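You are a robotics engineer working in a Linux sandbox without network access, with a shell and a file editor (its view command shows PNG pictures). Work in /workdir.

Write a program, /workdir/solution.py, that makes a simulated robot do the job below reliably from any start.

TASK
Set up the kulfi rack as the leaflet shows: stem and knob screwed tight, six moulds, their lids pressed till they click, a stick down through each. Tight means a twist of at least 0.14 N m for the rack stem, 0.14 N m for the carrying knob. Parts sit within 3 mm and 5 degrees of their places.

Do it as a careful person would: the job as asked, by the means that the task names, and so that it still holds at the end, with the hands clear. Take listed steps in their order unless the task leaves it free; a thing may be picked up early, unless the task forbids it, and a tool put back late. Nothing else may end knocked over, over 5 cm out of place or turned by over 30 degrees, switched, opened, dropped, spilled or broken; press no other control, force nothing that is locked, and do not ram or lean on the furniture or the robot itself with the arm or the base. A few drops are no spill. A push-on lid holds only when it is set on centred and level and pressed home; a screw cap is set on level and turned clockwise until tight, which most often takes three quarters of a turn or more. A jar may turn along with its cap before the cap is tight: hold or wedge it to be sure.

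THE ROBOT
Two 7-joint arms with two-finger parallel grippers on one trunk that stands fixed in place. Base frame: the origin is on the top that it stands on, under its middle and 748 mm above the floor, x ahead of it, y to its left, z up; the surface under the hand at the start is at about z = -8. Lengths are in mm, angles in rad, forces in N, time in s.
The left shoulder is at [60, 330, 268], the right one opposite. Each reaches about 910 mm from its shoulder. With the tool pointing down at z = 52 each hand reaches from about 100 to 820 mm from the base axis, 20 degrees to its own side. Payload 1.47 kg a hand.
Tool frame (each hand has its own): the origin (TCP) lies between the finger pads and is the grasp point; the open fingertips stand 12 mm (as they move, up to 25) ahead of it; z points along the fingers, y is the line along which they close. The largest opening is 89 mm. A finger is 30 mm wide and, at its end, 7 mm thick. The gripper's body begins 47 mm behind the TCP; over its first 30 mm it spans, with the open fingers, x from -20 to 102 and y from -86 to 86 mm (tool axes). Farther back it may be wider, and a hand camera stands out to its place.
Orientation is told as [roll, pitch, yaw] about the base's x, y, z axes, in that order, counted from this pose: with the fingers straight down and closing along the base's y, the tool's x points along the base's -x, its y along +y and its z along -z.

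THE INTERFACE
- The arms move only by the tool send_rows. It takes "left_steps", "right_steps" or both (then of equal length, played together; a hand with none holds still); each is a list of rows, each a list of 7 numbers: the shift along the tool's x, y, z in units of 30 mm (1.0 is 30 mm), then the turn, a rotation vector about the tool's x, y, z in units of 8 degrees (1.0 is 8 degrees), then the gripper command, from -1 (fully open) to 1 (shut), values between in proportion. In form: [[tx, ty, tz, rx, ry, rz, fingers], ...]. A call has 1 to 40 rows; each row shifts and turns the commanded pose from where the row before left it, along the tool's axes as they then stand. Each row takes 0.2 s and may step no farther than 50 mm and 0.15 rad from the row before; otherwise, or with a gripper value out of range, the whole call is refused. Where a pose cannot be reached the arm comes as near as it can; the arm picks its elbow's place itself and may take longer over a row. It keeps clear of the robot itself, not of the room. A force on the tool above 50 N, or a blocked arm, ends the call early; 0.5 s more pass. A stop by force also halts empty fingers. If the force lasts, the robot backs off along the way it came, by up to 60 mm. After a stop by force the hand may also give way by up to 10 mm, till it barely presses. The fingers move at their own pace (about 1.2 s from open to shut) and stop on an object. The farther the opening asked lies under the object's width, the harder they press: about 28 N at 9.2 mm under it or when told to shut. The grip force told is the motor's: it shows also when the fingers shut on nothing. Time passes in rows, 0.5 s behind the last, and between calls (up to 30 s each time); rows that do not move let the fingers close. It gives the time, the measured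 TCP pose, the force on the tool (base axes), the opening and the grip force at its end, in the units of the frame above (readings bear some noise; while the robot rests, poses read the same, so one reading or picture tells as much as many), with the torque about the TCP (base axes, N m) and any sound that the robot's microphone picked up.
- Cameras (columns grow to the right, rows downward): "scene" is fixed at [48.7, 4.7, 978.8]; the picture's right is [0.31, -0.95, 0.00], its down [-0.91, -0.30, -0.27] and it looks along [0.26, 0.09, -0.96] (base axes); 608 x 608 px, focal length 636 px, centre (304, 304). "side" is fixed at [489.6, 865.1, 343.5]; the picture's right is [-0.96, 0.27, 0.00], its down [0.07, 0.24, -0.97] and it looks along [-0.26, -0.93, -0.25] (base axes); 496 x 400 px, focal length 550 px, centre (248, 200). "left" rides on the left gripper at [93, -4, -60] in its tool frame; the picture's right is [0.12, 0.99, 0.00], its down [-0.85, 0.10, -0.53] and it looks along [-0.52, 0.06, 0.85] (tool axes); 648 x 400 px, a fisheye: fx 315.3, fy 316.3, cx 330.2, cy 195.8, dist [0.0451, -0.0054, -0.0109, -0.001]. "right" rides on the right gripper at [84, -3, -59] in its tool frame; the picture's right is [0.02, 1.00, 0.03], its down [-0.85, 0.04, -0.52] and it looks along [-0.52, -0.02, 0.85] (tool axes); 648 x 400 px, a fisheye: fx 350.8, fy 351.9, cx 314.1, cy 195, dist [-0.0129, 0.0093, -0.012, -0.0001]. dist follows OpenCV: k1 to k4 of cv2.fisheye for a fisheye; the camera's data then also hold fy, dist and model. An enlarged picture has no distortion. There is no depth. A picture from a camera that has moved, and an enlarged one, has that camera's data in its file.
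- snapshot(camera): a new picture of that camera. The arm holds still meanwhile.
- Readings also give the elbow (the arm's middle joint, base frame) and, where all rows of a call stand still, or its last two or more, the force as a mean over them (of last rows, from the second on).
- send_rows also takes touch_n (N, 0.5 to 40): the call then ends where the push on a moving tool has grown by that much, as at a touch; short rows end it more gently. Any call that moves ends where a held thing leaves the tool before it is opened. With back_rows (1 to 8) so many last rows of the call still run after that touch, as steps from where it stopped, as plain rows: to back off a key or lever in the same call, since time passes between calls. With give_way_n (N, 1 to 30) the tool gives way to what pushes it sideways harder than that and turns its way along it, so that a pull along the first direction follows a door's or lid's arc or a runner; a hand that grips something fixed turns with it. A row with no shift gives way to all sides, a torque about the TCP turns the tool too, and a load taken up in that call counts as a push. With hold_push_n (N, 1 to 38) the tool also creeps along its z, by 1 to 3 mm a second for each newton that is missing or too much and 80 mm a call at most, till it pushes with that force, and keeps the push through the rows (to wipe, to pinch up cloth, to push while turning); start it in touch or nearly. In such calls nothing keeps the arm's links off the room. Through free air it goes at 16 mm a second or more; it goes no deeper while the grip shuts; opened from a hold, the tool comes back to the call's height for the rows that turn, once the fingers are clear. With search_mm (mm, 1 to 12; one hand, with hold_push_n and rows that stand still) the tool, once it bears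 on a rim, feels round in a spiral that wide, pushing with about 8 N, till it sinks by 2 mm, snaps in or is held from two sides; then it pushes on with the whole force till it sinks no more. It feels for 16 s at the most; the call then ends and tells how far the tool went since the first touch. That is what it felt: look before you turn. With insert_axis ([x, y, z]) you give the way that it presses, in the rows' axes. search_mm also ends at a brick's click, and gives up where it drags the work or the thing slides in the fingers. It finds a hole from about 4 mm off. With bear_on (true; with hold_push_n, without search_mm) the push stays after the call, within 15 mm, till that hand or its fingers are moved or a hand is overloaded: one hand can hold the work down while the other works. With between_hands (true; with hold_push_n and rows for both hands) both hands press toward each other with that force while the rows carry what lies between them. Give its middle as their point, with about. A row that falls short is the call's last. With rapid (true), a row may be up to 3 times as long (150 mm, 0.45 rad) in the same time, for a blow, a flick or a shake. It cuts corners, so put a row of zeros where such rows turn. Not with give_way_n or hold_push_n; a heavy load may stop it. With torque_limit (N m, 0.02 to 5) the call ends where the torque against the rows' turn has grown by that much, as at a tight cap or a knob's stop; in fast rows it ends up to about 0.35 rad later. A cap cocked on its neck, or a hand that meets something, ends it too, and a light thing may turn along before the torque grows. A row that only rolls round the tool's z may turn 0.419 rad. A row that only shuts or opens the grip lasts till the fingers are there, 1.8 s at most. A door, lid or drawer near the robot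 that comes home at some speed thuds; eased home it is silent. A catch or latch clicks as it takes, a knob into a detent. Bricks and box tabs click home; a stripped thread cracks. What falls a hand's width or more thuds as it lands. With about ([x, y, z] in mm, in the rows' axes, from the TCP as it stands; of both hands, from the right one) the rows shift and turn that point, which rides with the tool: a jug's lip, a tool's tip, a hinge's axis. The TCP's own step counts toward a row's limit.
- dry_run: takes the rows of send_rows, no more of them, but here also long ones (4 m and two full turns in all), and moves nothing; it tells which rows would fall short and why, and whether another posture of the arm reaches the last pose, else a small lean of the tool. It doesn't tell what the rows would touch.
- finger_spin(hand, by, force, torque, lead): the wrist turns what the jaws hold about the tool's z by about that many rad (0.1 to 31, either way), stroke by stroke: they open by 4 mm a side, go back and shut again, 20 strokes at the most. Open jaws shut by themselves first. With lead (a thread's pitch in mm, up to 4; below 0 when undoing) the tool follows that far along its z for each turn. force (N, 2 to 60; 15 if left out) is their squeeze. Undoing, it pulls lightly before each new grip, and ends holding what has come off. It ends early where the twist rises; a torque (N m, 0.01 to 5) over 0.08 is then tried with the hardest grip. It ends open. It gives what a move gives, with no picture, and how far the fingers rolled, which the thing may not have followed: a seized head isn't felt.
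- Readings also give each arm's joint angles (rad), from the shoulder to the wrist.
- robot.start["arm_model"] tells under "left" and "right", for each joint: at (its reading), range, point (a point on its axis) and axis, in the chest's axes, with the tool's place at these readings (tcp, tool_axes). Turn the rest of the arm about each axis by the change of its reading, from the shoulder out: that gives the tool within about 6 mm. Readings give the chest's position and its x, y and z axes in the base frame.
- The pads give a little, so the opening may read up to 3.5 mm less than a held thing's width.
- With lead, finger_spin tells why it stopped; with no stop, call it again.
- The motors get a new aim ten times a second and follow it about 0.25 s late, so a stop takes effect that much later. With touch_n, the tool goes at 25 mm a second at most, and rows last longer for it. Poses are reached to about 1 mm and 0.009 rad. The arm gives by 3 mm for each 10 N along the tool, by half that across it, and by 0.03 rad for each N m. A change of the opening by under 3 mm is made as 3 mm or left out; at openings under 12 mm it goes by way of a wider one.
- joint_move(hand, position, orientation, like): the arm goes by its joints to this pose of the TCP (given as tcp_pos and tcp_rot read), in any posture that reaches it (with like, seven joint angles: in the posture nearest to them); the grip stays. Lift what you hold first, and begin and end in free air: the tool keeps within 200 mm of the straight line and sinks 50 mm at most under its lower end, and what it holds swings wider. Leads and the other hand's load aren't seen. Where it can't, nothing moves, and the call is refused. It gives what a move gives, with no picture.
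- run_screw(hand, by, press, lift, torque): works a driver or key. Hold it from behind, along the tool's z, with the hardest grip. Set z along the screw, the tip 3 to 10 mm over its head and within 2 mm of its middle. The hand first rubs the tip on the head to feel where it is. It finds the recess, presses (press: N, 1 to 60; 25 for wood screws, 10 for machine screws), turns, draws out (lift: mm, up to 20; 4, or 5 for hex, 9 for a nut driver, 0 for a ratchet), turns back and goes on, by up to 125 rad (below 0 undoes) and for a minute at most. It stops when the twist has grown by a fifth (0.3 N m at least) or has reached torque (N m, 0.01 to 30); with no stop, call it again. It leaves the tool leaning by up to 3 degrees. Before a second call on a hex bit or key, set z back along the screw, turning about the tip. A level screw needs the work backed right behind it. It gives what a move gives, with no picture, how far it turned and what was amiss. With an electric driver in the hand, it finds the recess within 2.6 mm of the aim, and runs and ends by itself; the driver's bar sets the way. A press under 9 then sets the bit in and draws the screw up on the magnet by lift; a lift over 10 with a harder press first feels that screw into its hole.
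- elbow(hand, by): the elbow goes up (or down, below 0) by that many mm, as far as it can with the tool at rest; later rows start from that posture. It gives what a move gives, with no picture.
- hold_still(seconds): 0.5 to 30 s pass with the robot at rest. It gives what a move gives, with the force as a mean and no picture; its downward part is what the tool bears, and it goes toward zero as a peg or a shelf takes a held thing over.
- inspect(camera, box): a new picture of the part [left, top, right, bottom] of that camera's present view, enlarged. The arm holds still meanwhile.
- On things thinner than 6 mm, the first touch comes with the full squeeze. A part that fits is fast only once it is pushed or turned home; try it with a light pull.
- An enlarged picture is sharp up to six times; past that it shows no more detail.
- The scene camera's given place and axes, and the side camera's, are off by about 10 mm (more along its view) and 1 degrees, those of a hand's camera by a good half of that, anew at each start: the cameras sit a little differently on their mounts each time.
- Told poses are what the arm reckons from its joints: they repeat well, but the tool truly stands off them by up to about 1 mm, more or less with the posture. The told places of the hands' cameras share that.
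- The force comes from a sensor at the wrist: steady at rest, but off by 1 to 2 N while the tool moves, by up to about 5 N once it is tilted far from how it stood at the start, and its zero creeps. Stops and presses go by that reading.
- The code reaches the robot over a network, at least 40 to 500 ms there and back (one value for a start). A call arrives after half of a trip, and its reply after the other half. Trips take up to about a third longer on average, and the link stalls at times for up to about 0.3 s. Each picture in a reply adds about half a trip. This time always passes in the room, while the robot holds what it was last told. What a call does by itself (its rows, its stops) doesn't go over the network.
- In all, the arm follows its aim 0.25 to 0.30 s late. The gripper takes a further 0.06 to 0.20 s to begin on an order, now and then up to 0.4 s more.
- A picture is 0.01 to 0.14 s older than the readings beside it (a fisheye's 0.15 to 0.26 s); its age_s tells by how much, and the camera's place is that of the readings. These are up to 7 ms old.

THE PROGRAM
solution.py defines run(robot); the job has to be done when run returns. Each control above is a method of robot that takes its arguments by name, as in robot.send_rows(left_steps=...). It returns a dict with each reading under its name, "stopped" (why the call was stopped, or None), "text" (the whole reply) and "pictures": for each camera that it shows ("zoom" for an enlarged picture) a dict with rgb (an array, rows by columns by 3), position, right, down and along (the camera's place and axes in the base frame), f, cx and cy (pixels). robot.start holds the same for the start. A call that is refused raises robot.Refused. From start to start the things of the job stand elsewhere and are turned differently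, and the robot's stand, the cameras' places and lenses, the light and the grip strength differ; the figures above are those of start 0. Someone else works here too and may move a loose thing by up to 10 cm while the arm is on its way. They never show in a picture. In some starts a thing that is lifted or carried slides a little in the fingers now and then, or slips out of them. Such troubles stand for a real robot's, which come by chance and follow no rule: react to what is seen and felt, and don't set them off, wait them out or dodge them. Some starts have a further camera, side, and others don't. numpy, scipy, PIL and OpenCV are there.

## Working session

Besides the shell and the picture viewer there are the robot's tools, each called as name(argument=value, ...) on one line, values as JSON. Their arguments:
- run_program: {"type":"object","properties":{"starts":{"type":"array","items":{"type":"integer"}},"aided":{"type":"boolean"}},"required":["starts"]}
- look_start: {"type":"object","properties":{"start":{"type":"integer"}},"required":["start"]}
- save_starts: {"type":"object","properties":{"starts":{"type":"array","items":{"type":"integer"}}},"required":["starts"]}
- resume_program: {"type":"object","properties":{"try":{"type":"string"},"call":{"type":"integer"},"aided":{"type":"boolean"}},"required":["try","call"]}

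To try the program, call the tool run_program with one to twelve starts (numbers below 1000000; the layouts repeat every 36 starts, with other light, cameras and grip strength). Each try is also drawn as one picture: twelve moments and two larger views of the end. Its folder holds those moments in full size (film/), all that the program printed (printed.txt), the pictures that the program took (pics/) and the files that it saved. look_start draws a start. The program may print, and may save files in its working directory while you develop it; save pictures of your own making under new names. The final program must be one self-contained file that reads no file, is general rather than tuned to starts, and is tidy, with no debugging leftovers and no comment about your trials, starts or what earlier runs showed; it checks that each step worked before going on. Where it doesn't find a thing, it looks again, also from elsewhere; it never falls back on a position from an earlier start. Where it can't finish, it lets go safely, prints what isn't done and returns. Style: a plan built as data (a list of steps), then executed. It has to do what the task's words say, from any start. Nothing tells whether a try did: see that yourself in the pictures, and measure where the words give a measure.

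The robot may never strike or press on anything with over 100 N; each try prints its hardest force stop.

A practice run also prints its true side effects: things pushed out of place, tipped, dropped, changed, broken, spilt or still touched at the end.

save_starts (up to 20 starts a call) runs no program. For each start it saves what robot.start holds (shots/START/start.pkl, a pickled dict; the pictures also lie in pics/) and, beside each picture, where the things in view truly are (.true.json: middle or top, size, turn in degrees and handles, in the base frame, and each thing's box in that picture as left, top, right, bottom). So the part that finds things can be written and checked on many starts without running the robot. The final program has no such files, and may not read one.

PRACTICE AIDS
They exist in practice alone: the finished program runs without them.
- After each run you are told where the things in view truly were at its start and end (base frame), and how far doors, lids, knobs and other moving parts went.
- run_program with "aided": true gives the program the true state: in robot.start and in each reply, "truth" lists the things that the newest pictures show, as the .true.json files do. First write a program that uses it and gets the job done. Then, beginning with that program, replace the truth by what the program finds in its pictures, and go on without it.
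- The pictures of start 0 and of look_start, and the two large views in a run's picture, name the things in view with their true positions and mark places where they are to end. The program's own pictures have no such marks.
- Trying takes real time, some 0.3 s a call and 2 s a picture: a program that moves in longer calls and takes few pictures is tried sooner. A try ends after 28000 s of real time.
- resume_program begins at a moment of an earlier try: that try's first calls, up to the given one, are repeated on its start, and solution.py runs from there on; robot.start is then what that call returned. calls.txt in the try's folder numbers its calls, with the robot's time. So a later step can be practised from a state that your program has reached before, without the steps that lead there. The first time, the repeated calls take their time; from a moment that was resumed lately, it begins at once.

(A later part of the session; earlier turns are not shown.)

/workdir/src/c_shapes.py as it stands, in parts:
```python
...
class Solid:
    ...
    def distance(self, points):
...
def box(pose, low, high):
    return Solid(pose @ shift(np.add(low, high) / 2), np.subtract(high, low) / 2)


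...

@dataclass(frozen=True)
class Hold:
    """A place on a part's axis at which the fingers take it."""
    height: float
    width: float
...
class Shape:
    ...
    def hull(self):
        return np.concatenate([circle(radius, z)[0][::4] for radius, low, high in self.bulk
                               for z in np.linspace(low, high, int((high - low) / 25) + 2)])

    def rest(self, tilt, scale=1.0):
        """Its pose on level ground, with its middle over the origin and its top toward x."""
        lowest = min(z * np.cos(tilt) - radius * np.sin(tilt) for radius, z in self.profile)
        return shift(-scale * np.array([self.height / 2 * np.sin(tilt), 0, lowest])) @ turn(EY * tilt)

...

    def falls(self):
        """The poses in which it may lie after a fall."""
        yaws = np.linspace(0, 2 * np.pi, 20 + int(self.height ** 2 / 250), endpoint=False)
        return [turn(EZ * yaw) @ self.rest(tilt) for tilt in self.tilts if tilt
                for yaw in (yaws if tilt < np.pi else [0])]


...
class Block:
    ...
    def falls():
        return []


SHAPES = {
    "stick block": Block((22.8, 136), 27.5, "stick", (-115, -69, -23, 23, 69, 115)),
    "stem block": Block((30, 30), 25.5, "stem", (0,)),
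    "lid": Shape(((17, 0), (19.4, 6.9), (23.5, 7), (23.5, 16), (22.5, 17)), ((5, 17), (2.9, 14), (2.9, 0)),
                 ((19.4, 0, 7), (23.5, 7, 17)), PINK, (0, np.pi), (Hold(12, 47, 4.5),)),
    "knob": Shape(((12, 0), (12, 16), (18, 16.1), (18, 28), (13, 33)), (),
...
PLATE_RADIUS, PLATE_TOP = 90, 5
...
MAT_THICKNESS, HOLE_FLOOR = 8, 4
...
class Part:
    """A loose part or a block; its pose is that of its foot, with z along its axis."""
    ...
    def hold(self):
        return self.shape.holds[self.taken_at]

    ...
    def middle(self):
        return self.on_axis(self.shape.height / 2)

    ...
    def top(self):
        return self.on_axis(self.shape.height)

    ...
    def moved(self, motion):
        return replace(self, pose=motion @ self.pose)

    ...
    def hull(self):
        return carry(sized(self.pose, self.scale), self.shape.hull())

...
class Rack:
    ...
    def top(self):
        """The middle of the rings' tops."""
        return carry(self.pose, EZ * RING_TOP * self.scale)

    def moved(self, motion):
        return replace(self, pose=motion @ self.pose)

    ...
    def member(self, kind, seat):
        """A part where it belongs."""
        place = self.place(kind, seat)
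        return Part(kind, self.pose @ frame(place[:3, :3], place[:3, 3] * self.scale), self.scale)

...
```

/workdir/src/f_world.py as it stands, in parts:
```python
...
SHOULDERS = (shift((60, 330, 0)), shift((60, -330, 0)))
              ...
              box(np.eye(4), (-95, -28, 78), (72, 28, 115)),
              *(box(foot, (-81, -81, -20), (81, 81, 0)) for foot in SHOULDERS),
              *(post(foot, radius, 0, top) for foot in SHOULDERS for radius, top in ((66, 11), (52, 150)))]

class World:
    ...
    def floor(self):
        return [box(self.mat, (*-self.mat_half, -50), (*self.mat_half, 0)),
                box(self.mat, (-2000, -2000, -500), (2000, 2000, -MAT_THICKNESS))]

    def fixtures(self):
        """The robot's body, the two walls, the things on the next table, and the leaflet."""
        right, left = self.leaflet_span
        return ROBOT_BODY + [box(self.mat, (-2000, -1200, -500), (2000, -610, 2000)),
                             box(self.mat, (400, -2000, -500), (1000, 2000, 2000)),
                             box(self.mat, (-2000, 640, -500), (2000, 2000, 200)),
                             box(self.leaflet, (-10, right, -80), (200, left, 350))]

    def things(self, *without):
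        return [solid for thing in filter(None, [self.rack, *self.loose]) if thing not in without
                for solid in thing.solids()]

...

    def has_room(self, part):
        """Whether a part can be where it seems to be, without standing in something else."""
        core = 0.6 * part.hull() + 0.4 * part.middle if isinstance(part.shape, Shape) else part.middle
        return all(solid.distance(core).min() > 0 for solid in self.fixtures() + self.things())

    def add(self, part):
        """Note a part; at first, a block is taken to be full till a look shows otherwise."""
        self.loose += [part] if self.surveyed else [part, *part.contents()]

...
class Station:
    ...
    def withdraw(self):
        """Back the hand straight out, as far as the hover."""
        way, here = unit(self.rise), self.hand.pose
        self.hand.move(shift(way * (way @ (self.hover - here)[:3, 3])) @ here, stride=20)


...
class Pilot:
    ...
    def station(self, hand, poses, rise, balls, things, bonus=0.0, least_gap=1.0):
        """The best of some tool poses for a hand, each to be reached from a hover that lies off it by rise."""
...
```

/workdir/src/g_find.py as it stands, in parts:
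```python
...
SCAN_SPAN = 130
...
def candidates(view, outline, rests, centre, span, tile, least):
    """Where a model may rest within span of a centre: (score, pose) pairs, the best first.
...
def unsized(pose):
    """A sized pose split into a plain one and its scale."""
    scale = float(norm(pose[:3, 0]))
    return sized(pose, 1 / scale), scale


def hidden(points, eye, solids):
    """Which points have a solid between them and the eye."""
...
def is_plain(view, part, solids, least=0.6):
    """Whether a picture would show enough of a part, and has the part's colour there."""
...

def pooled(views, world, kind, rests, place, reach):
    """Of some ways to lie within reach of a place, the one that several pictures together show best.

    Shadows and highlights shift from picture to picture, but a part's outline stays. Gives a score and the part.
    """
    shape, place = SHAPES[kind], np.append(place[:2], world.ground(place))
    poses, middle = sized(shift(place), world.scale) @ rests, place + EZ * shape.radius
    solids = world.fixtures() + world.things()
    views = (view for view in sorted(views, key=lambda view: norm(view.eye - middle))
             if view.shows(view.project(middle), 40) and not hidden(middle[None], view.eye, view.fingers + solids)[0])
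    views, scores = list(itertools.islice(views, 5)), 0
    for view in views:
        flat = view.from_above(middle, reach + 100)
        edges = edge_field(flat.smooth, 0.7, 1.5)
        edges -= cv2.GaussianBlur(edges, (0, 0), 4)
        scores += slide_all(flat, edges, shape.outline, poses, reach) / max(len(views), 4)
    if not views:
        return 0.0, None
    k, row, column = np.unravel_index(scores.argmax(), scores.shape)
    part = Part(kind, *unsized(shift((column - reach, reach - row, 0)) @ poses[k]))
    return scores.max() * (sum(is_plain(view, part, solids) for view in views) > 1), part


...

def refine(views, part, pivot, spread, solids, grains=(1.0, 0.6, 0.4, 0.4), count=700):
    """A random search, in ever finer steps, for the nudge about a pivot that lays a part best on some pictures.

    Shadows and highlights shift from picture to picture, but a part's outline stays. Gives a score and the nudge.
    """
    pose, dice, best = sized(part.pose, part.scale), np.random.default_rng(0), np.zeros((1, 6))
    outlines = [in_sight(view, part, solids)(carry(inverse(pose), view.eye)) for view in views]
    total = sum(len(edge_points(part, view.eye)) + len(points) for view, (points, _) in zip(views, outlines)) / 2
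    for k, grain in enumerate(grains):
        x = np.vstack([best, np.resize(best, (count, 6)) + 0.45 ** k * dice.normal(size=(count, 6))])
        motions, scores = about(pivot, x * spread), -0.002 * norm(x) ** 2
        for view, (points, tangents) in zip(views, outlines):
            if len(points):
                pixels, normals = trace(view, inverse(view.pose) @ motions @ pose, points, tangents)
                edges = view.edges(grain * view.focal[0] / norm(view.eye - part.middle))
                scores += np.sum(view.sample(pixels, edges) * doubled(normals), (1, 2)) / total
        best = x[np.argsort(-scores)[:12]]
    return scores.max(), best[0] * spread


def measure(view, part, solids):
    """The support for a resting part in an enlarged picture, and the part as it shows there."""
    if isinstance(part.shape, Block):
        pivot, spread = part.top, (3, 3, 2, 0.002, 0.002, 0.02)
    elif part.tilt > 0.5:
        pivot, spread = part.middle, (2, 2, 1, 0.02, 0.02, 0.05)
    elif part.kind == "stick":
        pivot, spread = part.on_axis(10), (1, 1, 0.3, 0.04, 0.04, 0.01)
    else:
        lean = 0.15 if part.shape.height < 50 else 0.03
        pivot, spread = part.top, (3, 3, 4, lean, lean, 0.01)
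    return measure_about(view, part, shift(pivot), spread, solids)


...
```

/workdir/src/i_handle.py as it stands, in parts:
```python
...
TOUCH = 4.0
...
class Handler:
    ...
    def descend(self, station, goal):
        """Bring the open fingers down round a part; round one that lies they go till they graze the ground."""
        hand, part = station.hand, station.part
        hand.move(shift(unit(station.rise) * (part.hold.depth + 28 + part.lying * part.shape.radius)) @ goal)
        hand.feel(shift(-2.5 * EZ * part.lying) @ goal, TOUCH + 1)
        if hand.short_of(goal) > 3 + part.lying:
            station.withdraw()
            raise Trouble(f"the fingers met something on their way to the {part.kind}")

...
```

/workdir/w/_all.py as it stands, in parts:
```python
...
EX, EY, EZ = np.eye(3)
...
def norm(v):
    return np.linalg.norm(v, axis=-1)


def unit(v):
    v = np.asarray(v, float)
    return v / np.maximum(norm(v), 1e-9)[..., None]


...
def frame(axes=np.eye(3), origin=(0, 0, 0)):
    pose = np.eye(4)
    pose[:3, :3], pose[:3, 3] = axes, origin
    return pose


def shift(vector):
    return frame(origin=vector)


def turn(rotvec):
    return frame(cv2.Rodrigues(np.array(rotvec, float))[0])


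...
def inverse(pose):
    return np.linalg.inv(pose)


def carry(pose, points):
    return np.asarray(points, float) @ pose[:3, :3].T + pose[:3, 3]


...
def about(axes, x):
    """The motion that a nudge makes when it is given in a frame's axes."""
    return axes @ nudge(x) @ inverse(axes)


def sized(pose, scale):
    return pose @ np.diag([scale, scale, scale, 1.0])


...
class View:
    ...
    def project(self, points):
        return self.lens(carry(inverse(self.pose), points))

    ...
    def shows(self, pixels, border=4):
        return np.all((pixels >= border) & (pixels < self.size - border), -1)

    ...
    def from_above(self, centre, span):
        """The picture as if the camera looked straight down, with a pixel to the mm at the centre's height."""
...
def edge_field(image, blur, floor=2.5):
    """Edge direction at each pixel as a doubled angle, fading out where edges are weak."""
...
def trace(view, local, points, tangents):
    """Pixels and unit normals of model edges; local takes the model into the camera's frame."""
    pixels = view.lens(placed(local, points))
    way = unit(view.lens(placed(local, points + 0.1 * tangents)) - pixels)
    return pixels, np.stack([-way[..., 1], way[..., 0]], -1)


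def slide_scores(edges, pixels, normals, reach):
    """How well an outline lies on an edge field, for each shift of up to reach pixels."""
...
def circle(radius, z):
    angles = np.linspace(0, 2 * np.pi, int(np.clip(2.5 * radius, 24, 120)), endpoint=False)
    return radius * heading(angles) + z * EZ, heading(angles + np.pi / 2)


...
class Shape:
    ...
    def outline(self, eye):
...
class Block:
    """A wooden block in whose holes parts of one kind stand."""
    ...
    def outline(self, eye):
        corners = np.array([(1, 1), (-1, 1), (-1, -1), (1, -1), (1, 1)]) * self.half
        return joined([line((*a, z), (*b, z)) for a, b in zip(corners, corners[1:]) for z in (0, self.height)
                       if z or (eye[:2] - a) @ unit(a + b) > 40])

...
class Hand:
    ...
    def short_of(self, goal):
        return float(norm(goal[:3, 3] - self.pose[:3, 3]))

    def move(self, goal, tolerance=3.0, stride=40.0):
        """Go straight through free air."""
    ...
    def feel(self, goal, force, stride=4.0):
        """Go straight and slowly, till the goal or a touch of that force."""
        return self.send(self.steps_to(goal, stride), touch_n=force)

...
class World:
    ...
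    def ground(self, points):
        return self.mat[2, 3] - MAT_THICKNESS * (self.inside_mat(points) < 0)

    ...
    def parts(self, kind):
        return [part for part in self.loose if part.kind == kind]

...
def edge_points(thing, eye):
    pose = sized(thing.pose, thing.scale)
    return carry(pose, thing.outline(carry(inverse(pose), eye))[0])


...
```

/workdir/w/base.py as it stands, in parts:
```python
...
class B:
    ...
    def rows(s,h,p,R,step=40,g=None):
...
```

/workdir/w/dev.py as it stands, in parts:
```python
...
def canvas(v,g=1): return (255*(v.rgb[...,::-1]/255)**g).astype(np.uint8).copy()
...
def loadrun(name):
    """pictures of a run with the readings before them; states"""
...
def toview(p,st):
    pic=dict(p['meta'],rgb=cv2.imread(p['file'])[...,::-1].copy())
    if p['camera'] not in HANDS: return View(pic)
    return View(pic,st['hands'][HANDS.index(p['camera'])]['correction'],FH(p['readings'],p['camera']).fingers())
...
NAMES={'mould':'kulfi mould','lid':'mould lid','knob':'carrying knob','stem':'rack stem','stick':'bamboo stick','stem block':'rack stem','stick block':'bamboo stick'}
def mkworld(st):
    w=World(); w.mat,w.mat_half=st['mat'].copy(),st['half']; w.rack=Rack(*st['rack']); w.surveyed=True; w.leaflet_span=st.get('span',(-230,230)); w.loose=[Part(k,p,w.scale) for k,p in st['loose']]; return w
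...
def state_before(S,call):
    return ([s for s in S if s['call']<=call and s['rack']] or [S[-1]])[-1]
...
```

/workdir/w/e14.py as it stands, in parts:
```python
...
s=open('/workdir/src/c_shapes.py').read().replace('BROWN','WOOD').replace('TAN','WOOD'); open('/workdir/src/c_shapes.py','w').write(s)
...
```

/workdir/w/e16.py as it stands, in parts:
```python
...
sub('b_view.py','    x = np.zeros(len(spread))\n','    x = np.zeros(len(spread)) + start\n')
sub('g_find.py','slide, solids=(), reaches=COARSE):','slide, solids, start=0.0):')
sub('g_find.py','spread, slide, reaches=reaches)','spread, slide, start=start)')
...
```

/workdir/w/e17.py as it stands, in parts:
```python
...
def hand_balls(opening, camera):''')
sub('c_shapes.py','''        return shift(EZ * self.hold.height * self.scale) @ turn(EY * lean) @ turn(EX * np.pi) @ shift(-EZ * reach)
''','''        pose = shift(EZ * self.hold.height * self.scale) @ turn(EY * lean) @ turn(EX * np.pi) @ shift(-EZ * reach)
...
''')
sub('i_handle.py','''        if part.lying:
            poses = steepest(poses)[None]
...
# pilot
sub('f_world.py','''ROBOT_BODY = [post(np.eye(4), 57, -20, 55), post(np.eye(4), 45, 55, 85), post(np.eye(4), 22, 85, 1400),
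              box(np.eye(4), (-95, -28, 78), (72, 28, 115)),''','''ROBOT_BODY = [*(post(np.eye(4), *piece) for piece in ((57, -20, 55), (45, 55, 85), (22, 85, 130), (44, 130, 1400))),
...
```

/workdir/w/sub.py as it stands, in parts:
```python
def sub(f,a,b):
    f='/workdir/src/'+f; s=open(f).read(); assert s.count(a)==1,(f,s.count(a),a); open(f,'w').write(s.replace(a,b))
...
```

```bash
cd /workdir/w; cp -r ../src src_021; cat > e19.py <<'E'
from sub import *
sub('f_world.py','''              *(box(foot, (-81, -81, -20), (81, 81, 0)) for foot in SHOULDERS),
''','')
sub('f_world.py','''        return [box(self.mat, (*-self.mat_half, -50), (*self.mat_half, 0)),
                box(self.mat, (-2000, -2000, -500), (2000, 2000, -MAT_THICKNESS))]
''','''        """The mat, the table and the plates that the arms stand on."""
        return [box(self.mat, (*-self.mat_half, -50), (*self.mat_half, 0)),
                box(self.mat, (-2000, -2000, -500), (2000, 2000, -MAT_THICKNESS)),
                *(box(foot, (-81, -81, -20), (81, 81, 0)) for foot in SHOULDERS)]
''')
span('f_world.py','    def has_room(self','    def add(self','''    def filled(self, fallen=False):
        """The solids that no other part can be in; one that has fallen may be among the rack's rings."""
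        return self.fixtures() + self.things()[fallen:]

    def has_room(self, part, fallen=False):
        """Whether a part can be where it seems to be."""
        core = 0.7 * part.hull() + 0.3 * part.middle if isinstance(part.shape, Shape) else part.middle
        return all(solid.distance(core).min() > 0 for solid in self.filled(fallen))

''')
sub('i_handle.py','''        hand, part = station.hand, station.part
        hand.move(shift(unit(station.rise) * (part.hold.depth + 28 + part.lying * part.shape.radius)) @ goal)
        hand.feel(shift(-2.5 * EZ * part.lying) @ goal, TOUCH + 1)
        if hand.short_of(goal) > 3 + part.lying:
            station.withdraw()
''','''        hand, part, up = station.hand, station.part, unit(station.rise)
        hand.move(shift(up * (part.hold.depth + 28 + part.lying * part.shape.radius)) @ goal, stride=10)
        hand.feel(shift(-2.5 * EZ * part.lying) @ goal, TOUCH + 1)
        if up @ (hand.pose - goal)[:3, 3] > 3 + part.lying:
            station.withdraw()
''')
span('c_shapes.py','    def falls(self):\n        """The poses','\n\n@dataclass(frozen=True)\nclass Block','''    def falls(self):
        """Poses that are near enough to any in which it may lie or lean after a fall."""
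        sweep = (self.height + 2 * self.radius) / 2.2
        return [turn(EZ * yaw) @ self.rest(tilt) for tilt in (0, 0.6, 1.1, 1.5, 2.0, 2.6, np.pi)
                for yaw in np.linspace(0, 2 * np.pi, 1 + int(sweep * np.sin(tilt)), endpoint=False)]
''')
span('g_find.py','def pooled(','def refine(','')
sub('g_find.py','def measure(view, part, solids):','''def glimpses(view, world, kind, centre):
    """Scored guesses at parts of a kind that lie or lean round a place or on the rack, from one picture."""
    shape, solids, rack = SHAPES[kind], world.filled(fallen=True), world.rack
    crown = max([rack.top[2]] + [rack.member(*fitted).top[2] for fitted in rack.fitted if fitted[0] == "mould"])
    for place, height, span in ((centre, world.mat[2, 3], SCAN_SPAN), (rack.top, crown, PLATE_RADIUS)):
        rests = sized(shift(EZ * height), world.scale) @ shape.falls()
        for score, pose in candidates(view, shape.outline, rests, place, span, 2 * span, 0.2)[:40]:
            part = Part(kind, *unsized(pose))
            if is_plain(view, part, solids):
                yield score, part


def pinpoint(views, part, eye, solids):
    """A part that was glimpsed from one point, at the distance and slant that the nearest pictures agree on."""
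    views = (view for view in sorted(views, key=lambda view: norm(view.eye - part.middle))
             if view.shows(view.project(part.middle), 30)
             and not hidden(part.middle[None], view.eye, view.fingers + solids)[0])
    views, ray, score = list(itertools.islice(views, 5)), unit(part.middle - eye), 0.0
    hinge = unit(np.cross(ray, part.pose[:3, 2]))
    for spread in ((1.5, 2, 20, 0.2, 0.03, 0.04), (1, 2, 3, 0.05, 0.03, 0.02)) if len(views) > 2 else ():
        pivot = frame(np.c_[hinge, np.cross(ray, hinge), ray], part.middle)
        score, x = refine(views, part, pivot, spread, solids, count=400)
        part = part.moved(about(pivot, x))
    return score, part


def fallen(looks, views, world, kind):
    """Parts of a kind that may lie or lean in some (view, centre) looks, in the order that all views bear them out."""
    guesses = [(score, part, view.eye) for view, centre in looks for score, part in glimpses(view, world, kind, centre)]
    found = [pinpoint(views, part, eye, world.filled(fallen=True))
             for _, part, eye in sorted(guesses, key=lambda guess: -guess[0])[:60]]
    return sorted(found, key=lambda pair: -pair[0])


def measure(view, part, solids):''')
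E
python e19.py; cat > t38.py <<'E'
"""cases for the fallen finder"""
from dev import *
import time
def case(run,a,b):
    P,S,L=loadrun(run); ref=np.cumsum([isinstance(l[2],str) for l in L])
    st=dict(state_before(S,a),hands=S[-1]['hands'])
    if not st['loose']: st=dict([s for s in S if s['tag']=='find the parts'][0],hands=S[-1]['hands'])
    w=mkworld(st); looks=[]; T=[]
    for p in P:
        n=p['call']-ref[p['call']-1]
        if a<=n<=b and not p['zoom'] and p['camera']!='scene':
            v=toview(p,st); looks.append((v,v.eye+330*v.pose[:3,2])); T+=[t for t in p['truth'] if t['tilt']>30 and all(norm(np.array(t['centre'])-u['centre'])>5 for u in T)]
    return w,looks,T
if __name__=='__main__':
  for run in sys.argv[1:]:
    P,S,L=loadrun(run); ref=np.cumsum([isinstance(l[2],str) for l in L]); out=[]
    for p in P:
        if not p['zoom'] and p['camera']!='scene':
            t=[t['name'][-5:] for t in p['truth'] if t.get('tilt',0)>30 and t['name'] in NAMES.values()]
            out.append('%d%s'%(p['call']-ref[p['call']-1],''.join(x.strip()[2] for x in t)))
    print(run,' '.join(out[:70]))
E
python t38.py 020_start43 020_start66 020_start62 020_start90 021_start42 021_start55 019_start4 019_start7 019_start18 019_start26 019_start30
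```

```text
020_start43 11u 31u 46u 52u 57u 64u 67u 70u 73u 78u 82u 86u 91u 94u 110ue 113ue 116ue 119ue 122ue 125ue 128ue 131ue 134ue 137ue 140ue 143ue 146ue 149ue 152ue 155ue 158ue 177ue 180ue 189ue 192ue 195ue 200ue 203ue 206ue 212ue 223ue 226ue 229ue 232ue 235ue 238ue 241ue 244ue 247ue 250ue 253ue 259ue 262ue 265ue 268ue 271ue 274ue 277ue 280ue 283ue 286ue 289ue 292ue 312ue 315ue 323ue 326ue 329ue 333ue 336ue
020_start66 7u 24u 39u 46u 50u 56u 60u 63u 66u 71u 74u 78u 82u 85u 89u 102u 109u 112u 115u 119u 122u 125u 128u 135u 138u 141u 144u 388u 391u 394u 397u 400u 703i 706i 709i 712i 715i 727i 732i
020_start62 6uu 23uu 38uu 46uu 50uu 55uu 59uu 63uu 67uu 72uu 76uu 80uu 84uu 88uu 210uu 321uu 328uu 331uu 334uu 337uu 375u 378u 381u 384u 387u 575 657 660 663 666 669 672 675 678 681 684 687 690 693 696 699 702 705 716 722 742 745 748 751 754
020_start90 7u 25u 40u 47u 52u 56u 61u 64u 68u 73u 77u 81u 87u 90u 355u 358u 361u 364u 367u
021_start42 7 24 39 47 55 72 75 81 84 89 94 98 344u 347u 350u 353u 356u 359u 362u 365u 368u 371u 374u 377u 380u 383u 386u 389u 392u 665 668 671 674 677
021_start55 11 30 45 50 55 60 63 67 70 76 81 85 88 331u 336u 339u 342u 345u 362u 365u 368u 371u 374u 432
019_start4 6u 23u 38u 48u 52u 57u 61u 64u 68u 73u 77u 80u 85u 89u 93u 98u 109u 112u 115u 119u 123u 128u 132u 136u 140u 143u 147u 152u 156u 159u 163u 167u 173u
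019_start7 6u 24u 39u 44u 49u 56u 59u 62u 65u 70u 74u 78u 83u 86u 93u 254uu 257uu 261uu 264uu 267uu 270uu
019_start18 6u 23u 38u 47u 52u 56u 61u 64u 67u 72u 75u 79u 89u 92u 95u 99u
019_start26 7uu 24uu 39uu 45uu 49uu 55uu 58uu 62uu 66uu 71uu 76uu 80uu 83uu 87uu 92uu 96uu 100uu 113uu 116uu 119uu 125uu 129uu 133uu 136uu 140uu 143uu 146uu 149uu 153uu 161uu 165uu 169uu 173uu 176uu 179uu 182uu 185uu 188uu 193uu 197uu 200uu 204uu 207uu 213uu 216uu 219uu 224uu 227uu 231uu 234uu 241uu 244uu 248uu 251uu 265uu 273uu 276uu 279uu 282uu 285uu 289uu 292uu 295uu 298uu 301uu 304uu 307uu 310uu 313uu 320uu
019_start30 6u 23u 38u 45u 49u 53u 58u 63u 66u 71u 74u 78u 82u 85u 90u 94u 100u 108u 114u 117u 121u 124u 127u 130u 133u 136u 139u 143u 147u 150u 153u 156u 159u 162u 167u 170u 173u 176u 180u 183u 188u 192u 196u 200u 204u 208u 212u 215u 218u 221u 229u
```

```bash
cd /workdir/w; cat > t39.py <<'E'
from t38 import *
CASES=[('020_start43',110,122,'stem'),('020_start66',703,715,'stick'),('021_start42',344,356,'mould'),('021_start55',331,345,'mould'),('021_start42',665,677,'stick'),('020_start62',660,705,'stick'),
('020_start43',44,95,'mould'),('020_start66',44,90,'mould'),('020_start62',44,90,'mould'),('020_start90',44,91,'mould'),('019_start4',44,94,'mould'),('020_start90',355,367,'mould')]
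import os
if os.path.exists('cases.py'): exec(open('cases.py').read())
def load(i):
    run,a,b,kind=CASES[i]; w,looks,T=case(run,a,b); T=[t for t in T if t['name']==NAMES[kind]]
    w.loose=[p for p in w.loose if not (p.kind==kind and (p.tilt>0.6 or kind=='stem'))]
    if a>100 and w.parts(kind): w.loose.remove(min(w.parts(kind),key=lambda p:norm(p.middle-looks[0][1])))
    return w,looks,T,kind
if __name__=='__main__':
  for i in map(int,sys.argv[1:]):
    w,looks,T,kind=load(i); t0=time.time()
    F=fallen(looks,[v for v,_ in looks],w,kind); print('##',i,CASES[i],[(t['centre'],t['tilt']) for t in T],'%.0fs'%(time.time()-t0)); shown=[]
    for s,p in F:
        if any(norm(p.middle-q.middle)<6 and abs(p.pose[:3,2]@q.pose[:3,2])>0.95 for q in shown): continue
        shown.append(p); n=sum(norm(p.middle-q.middle)<6 for _,q in F)
        if len(shown)<6: print('  %.3f'%s,p.middle.round(),p.pose[:3,2],'tilt %.0f'%np.degrees(p.tilt),'low %.0f'%(p.hull()[:,2]-w.ground(p.hull())).min(),w.has_room(p,True),n,'TRUE' if any(norm(p.middle-t['centre'])<6 for t in T) else '')
E
export OMP_NUM_THREADS=1; (timeout 570 python t39.py 0 2 4 6 8 10 > d1.txt 2>&1 &) ; timeout 570 python t39.py 1 3 5 7 9 11 > d2.txt 2>&1; sleep 3; cat d1.txt d2.txt
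```

```text
## 0 ('020_start43', 110, 122, 'stem') [([547.0, -225.0, 32.0], 111)] 31s
  0.098 [ 539. -214.   37.] [ 0.52 -0.79 -0.33] tilt 109 low 5 True 2 
  0.086 [ 522. -184.   53.] [-0.46  0.01 -0.89] tilt 153 low -2 False 1 
  0.078 [ 507. -165.   56.] [-0.09  0.05 -0.99] tilt 174 low -4 False 1 
  0.062 [ 525. -195.   44.] [-0.49  0.48 -0.73] tilt 137 low -3 False 1 
  0.052 [519. -86.  67.] [ 0.03  0.03 -1.  ] tilt 178 low 7 True 1 
## 2 ('021_start42', 344, 356, 'mould') [([403.0, 315.0, 20.0], 85)] 26s
  0.086 [395. 319. -11.] [ 0.73 -0.53 -0.42] tilt 115 low -49 True 1 
  0.077 [398. 313.   9.] [ 0.81 -0.58 -0.09] tilt 95 low -19 True 1 
  0.073 [404. 325.  -4.] [ 0.88 -0.48 -0.04] tilt 92 low -30 True 1 
  0.067 [370. 298.  31.] [ 0.58  0.81 -0.02] tilt 91 low 5 True 1 
  0.066 [419. 288.   8.] [-0.09 -0.51 -0.85] tilt 149 low -38 True 1 
## 4 ('021_start42', 665, 677, 'stick') [] 28s
  0.235 [526. 120.  65.] [-0.04  0.09  1.  ] tilt 6 low 1 False 1 
  0.115 [557. 161.  77.] [ 0.48 -0.14  0.87] tilt 30 low 20 True 1 
  0.106 [469.   6.  61.] [-0.36  0.29  0.89] tilt 28 low 3 False 1 
  0.104 [319. 134. 121.] [0.67 0.45 0.6 ] tilt 53 low 80 True 1 
  0.099 [513. 141.  29.] [-0.37 -0.93 -0.01] tilt 90 low 23 True 1 
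## 6 ('020_start43', 44, 95, 'mould') [([97.0, 64.0, 17.0], 85)] 48s
  0.105 [282. -65.   9.] [0.04 0.06 1.  ] tilt 4 low -37 True 2 
  0.101 [ 274. -171.   11.] [-0.03 -0.15 -0.99] tilt 171 low -37 True 1 
  0.090 [176. 293. -27.] [-0.99 -0.03  0.16] tilt 81 low -54 True 1 
  0.087 [ 121. -319.    1.] [-0.06  1.   -0.  ] tilt 90 low -19 False 1 
  0.083 [114. 218.  39.] [-0.24  0.93  0.28] tilt 74 low 5 True 1 
## 8 ('020_start62', 44, 90, 'mould') [([220.0, 359.0, 9.0], 85), ([211.0, 299.0, 10.0], 85)] 50s
  0.116 [430. 110. -12.] [ 0.05 -0.   -1.  ] tilt 177 low -49 False 1 
  0.100 [221. 324.  44.] [-0.01  1.   -0.08] tilt 95 low 29 True 1 
  0.095 [193. 297. -20.] [ 0.22  0.34 -0.91] tilt 156 low -54 True 1 
  0.081 [414. 193.  35.] [0.15 0.48 0.86] tilt 30 low -5 False 1 
  0.078 [271.  21.   3.] [-0.05 -0.02 -1.  ] tilt 177 low -34 True 1 
## 10 ('019_start4', 44, 94, 'mould') [([545.0, 304.0, 15.0], 85)] 53s
  0.101 [132. 166.  33.] [-0.26 -0.31  0.91] tilt 24 low -9 False 1 
  0.097 [302. -48.  91.] [ 0.06 -0.02 -1.  ] tilt 176 low 44 True 1 
  0.094 [343.  66.   7.] [ 0.07 -0.06  1.  ] tilt 6 low -39 True 1 
  0.088 [417.  38.  -6.] [-0.22 -0.13 -0.97] tilt 165 low -56 False 1 
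  0.082 [525. 259.   1.] [-0.05  1.    0.01] tilt 90 low -17 False 1 
## 1 ('020_start66', 703, 715, 'stick') [([357.0, -144.0, 1.0], 90)] 26s
  0.111 [263. -63. 160.] [-0.25  0.35 -0.9 ] tilt 155 low 103 True 1 
  0.106 [276. -37. 133.] [0.3  0.41 0.86] tilt 31 low 79 True 1 
  0.090 [348. -23. 133.] [-0.1   0.37  0.92] tilt 22 low 75 True 1 
  0.088 [299. -93. 111.] [-0.57 -0.06  0.82] tilt 35 low 59 False 1 
  0.081 [274. -27.  76.] [-0.33 -0.91  0.26] tilt 75 low 59 False 1 
## 3 ('021_start55', 331, 345, 'mould') [([447.0, 163.0, 21.0], 85)] 30s
  0.132 [448. 167.   7.] [-0.13 -0.99  0.06] tilt 86 low -15 True 1 
  0.120 [476. 149.  36.] [0.97 0.25 0.04] tilt 88 low 14 False 2 
  0.102 [447. 158.  11.] [-0.11 -0.96 -0.24] tilt 104 low -21 True 1 
  0.083 [438. 169.  -0.] [-0.14 -0.98  0.14] tilt 82 low -25 True 1 
  0.075 [445. 167.  54.] [-0.03  0.98 -0.19] tilt 101 low 24 True 1 
## 5 ('020_start62', 660, 705, 'stick') [] 66s
  0.103 [331.  76.  53.] [0.51 0.12 0.85] tilt 32 low 1 True 1 
  0.087 [493.   6.  43.] [-0.06 -0.21  0.98] tilt 12 low -16 True 1 
  0.081 [537. -96.  73.] [-0.26  0.03  0.96] tilt 15 low 23 True 1 
  0.081 [314.  65. 106.] [ 0.12  0.99 -0.02] tilt 91 low 104 True 1 
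  0.080 [504. -86.  68.] [-0.13  0.03  0.99] tilt 8 low 9 True 1 
## 7 ('020_start66', 44, 90, 'mould') [([222.0, 254.0, 10.0], 85)] 49s
  0.079 [ 300. -114.   45.] [-0.07  0.06 -1.  ] tilt 175 low 6 True 1 
  0.077 [265. -31.  12.] [-0.94  0.33  0.12] tilt 83 low -9 True 1 
  0.077 [ 300. -103.   49.] [ 0.   -0.41 -0.91] tilt 156 low 6 True 1 
  0.074 [-3. 93. 11.] [-0.98  0.21  0.02] tilt 89 low -2 True 1 
  0.074 [247. -78.  10.] [ 0.02  0.04 -1.  ] tilt 178 low -28 True 1 
## 9 ('020_start90', 44, 91, 'mould') [([186.0, 220.0, 9.0], 85)] 46s
  0.116 [180. 315.   6.] [-1.    0.02  0.  ] tilt 90 low -5 True 1 
  0.101 [267. 110.   6.] [-0.06  0.16  0.98] tilt 10 low -33 True 1 
  0.095 [238. 449.  26.] [-0.34  0.3   0.89] tilt 27 low -14 False 1 
  0.085 [180. 282.  12.] [-1.    0.02 -0.  ] tilt 90 low 1 True 1 
  0.085 [255.  49.   8.] [-0.07  0.02 -1.  ] tilt 176 low -30 True 1 
## 11 ('020_start90', 355, 367, 'mould') [([325.0, 298.0, 17.0], 85)] 31s
  0.217 [325. 298.  16.] [-0.93 -0.35  0.08] tilt 85 low -2 True 4 TRUE
  0.117 [322. 305.  16.] [-0.93 -0.37  0.06] tilt 87 low -2 True 2 
  0.101 [320. 309.  22.] [ 0.89  0.45 -0.1 ] tilt 96 low -1 True 2 
  0.072 [283. 153. 127.] [-0.14 -0.87 -0.47] tilt 118 low 92 True 1 
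  0.062 [301. 300.  24.] [-0.05 -0.41 -0.91] tilt 156 low -19 True 1 
```

```bash
cd /workdir/w; cat > t40.py <<'E'
from t39 import *
def cands(view,w,kind,centre,hp,mask,tile=260):
    shape=SHAPES[kind]; sweep=(shape.height+2*shape.radius)/1.6
    rests=sized(shift(EZ*(w.mat[2,3]-3)),w.scale)@[turn(EZ*y)@shape.rest(t) for t in (1.1,1.5,2.0) for y in np.linspace(0,2*np.pi,int(sweep),endpoint=False)]
    height=np.median(carry(rests[0],shape.outline(carry(inverse(rests[0]),EZ*500))[0])[:,2]); span=SCAN_SPAN
    flat=view.from_above(np.array([*centre[:2],height]),span+100)
    poses=shift((*centre[:2],0))@rests; out=[]
    tr=[trace(flat,inverse(flat.pose)@p,*shape.outline(carry(inverse(p),flat.eye))) for p in poses]
    for hp,mask in ((0,0),(1,0),(1,1)):
        edges=flat.edges(1.0).copy() if hp else edge_field(flat.smooth,1.0)
        if mask:
            m=np.ones(edges.shape[:2],np.uint8)
            pts=[edge_points(t,view.eye) for t in [w.rack]+w.loose]+[carry(w.mat@shift(-8*EZ),Block(tuple(w.mat_half),8,'',()).outline(carry(inverse(w.mat),view.eye))[0])]
            for p in flat.project(np.vstack(pts)): cv2.circle(m,tuple(np.clip(p,-99,999).round().astype(int).tolist()),3,0,-1)
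            edges*=m[...,None]
        sc=np.array([slide_scores(edges,p,n,span) for p,n in tr]); top=sc.max(0); F=[]
        for r,c in np.argwhere((top>0.05)&(top==cv2.dilate(top,np.ones((21,21))))): F.append((top[r,c],Part(kind,*unsized(shift((c-span,span-r,0))@poses[sc[:,r,c].argmax()]))))
        F.sort(key=lambda f:-f[0]); sol=w.filled(); out.append([f for f in F[:60] if is_plain(view,f[1],sol,0.5)])
    return out
for i in map(int,sys.argv[1:]):
    w,looks,T,kind=load(i); t0=time.time()
    for t in T:
        c=np.array(t['centre']); rows=[]
        for v,centre in looks:
            if np.abs(centre-c)[:2].max()>SCAN_SPAN: continue
            rows.append([next(('%d:%.2f/%.2f'%(k,s,F[0][0]) for k,(s,p) in enumerate(F) if norm(v.project(p.middle)-v.project(c))<(7 if kind=='mould' else 14)),'-') for F in cands(v,w,kind,centre,0,0)])
        print('##',i,CASES[i],'%.0fs'%(time.time()-t0))
        for r in zip(*rows): print('   ',*['%-13s'%x for x in r])
E
export OMP_NUM_THREADS=1; (timeout 570 python t40.py 0 2 6 8 10 > d1.txt 2>&1 &) ; timeout 570 python t40.py 1 3 7 9 11 > d2.txt 2>&1; sleep 8; cat d1.txt d2.txt
```

```text
## 0 ('020_start43', 110, 122, 'stem') 39s
    4:0.25/0.27   3:0.21/0.33   0:0.39/0.39   0:0.41/0.41   5:0.27/0.32  
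    6:0.14/0.20   1:0.16/0.16   0:0.24/0.24   0:0.27/0.27   3:0.18/0.18  
    -             0:0.16/0.16   0:0.20/0.20   0:0.22/0.22   1:0.14/0.15  
## 2 ('021_start42', 344, 356, 'mould') 37s
    -             -             -             5:0.28/0.40   0:0.40/0.40  
    -             -             -             4:0.15/0.20   0:0.21/0.21  
    -             -             -             4:0.15/0.20   0:0.21/0.21  
## 6 ('020_start43', 44, 95, 'mould') 20s
    0:0.42/0.42   -             -            
    1:0.23/0.23   -             -            
    1:0.23/0.23   -             8:0.15/0.22  
## 8 ('020_start62', 44, 90, 'mould') 7s
    -            
    6:0.21/0.23  
    5:0.20/0.23  
## 8 ('020_start62', 44, 90, 'mould') 21s
    12:0.28/0.45  10:0.26/0.40 
    9:0.19/0.23   2:0.19/0.25  
    9:0.19/0.23   2:0.19/0.25  
## 10 ('019_start4', 44, 94, 'mould') 8s
    -            
    2:0.18/0.22  
    0:0.18/0.18  
## 1 ('020_start66', 703, 715, 'stick') 41s
    -             -             -             1:0.27/0.30   -            
    -             -             -             -             -            
    -             -             -             -             -            
## 3 ('021_start55', 331, 345, 'mould') 36s
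    0:0.38/0.38   1:0.30/0.30   -             0:0.39/0.39   1:0.30/0.34  
    1:0.20/0.24   2:0.17/0.18   1:0.19/0.19   -             1:0.17/0.17  
    0:0.21/0.21   0:0.17/0.17   0:0.19/0.19   0:0.23/0.23   0:0.17/0.17  
## 7 ('020_start66', 44, 90, 'mould') 7s
    6:0.29/0.38  
    1:0.23/0.23  
    2:0.21/0.23  
## 9 ('020_start90', 44, 91, 'mould') 6s
    -            
    0:0.21/0.21  
    0:0.22/0.22  
## 11 ('020_start90', 355, 367, 'mould') 36s
    0:0.39/0.39   0:0.42/0.42   -             0:0.37/0.37   0:0.34/0.34  
    0:0.22/0.22   0:0.23/0.23   -             0:0.23/0.23   1:0.19/0.20  
    0:0.22/0.22   0:0.23/0.23   -             0:0.23/0.23   1:0.19/0.20  
```

```bash
cd /workdir/w; cat > t41.py <<'E'
from t39 import *
rows=[]
for i in map(int,sys.argv[1:]):
    w,looks,T,kind=load(i); c=np.array(T[0]['centre'])
    vs=sorted([v for v,_ in looks],key=lambda v:norm(v.eye-c))[:5]
    rows.append(np.hstack([cv2.resize(canvas(v.from_above(c,110)),(280,280),interpolation=cv2.INTER_CUBIC) for v in vs]))
cv2.imwrite('o.png',np.vstack(rows))
E
OMP_NUM_THREADS=1 python t41.py 1 0 2
```

```text
(no output)
```

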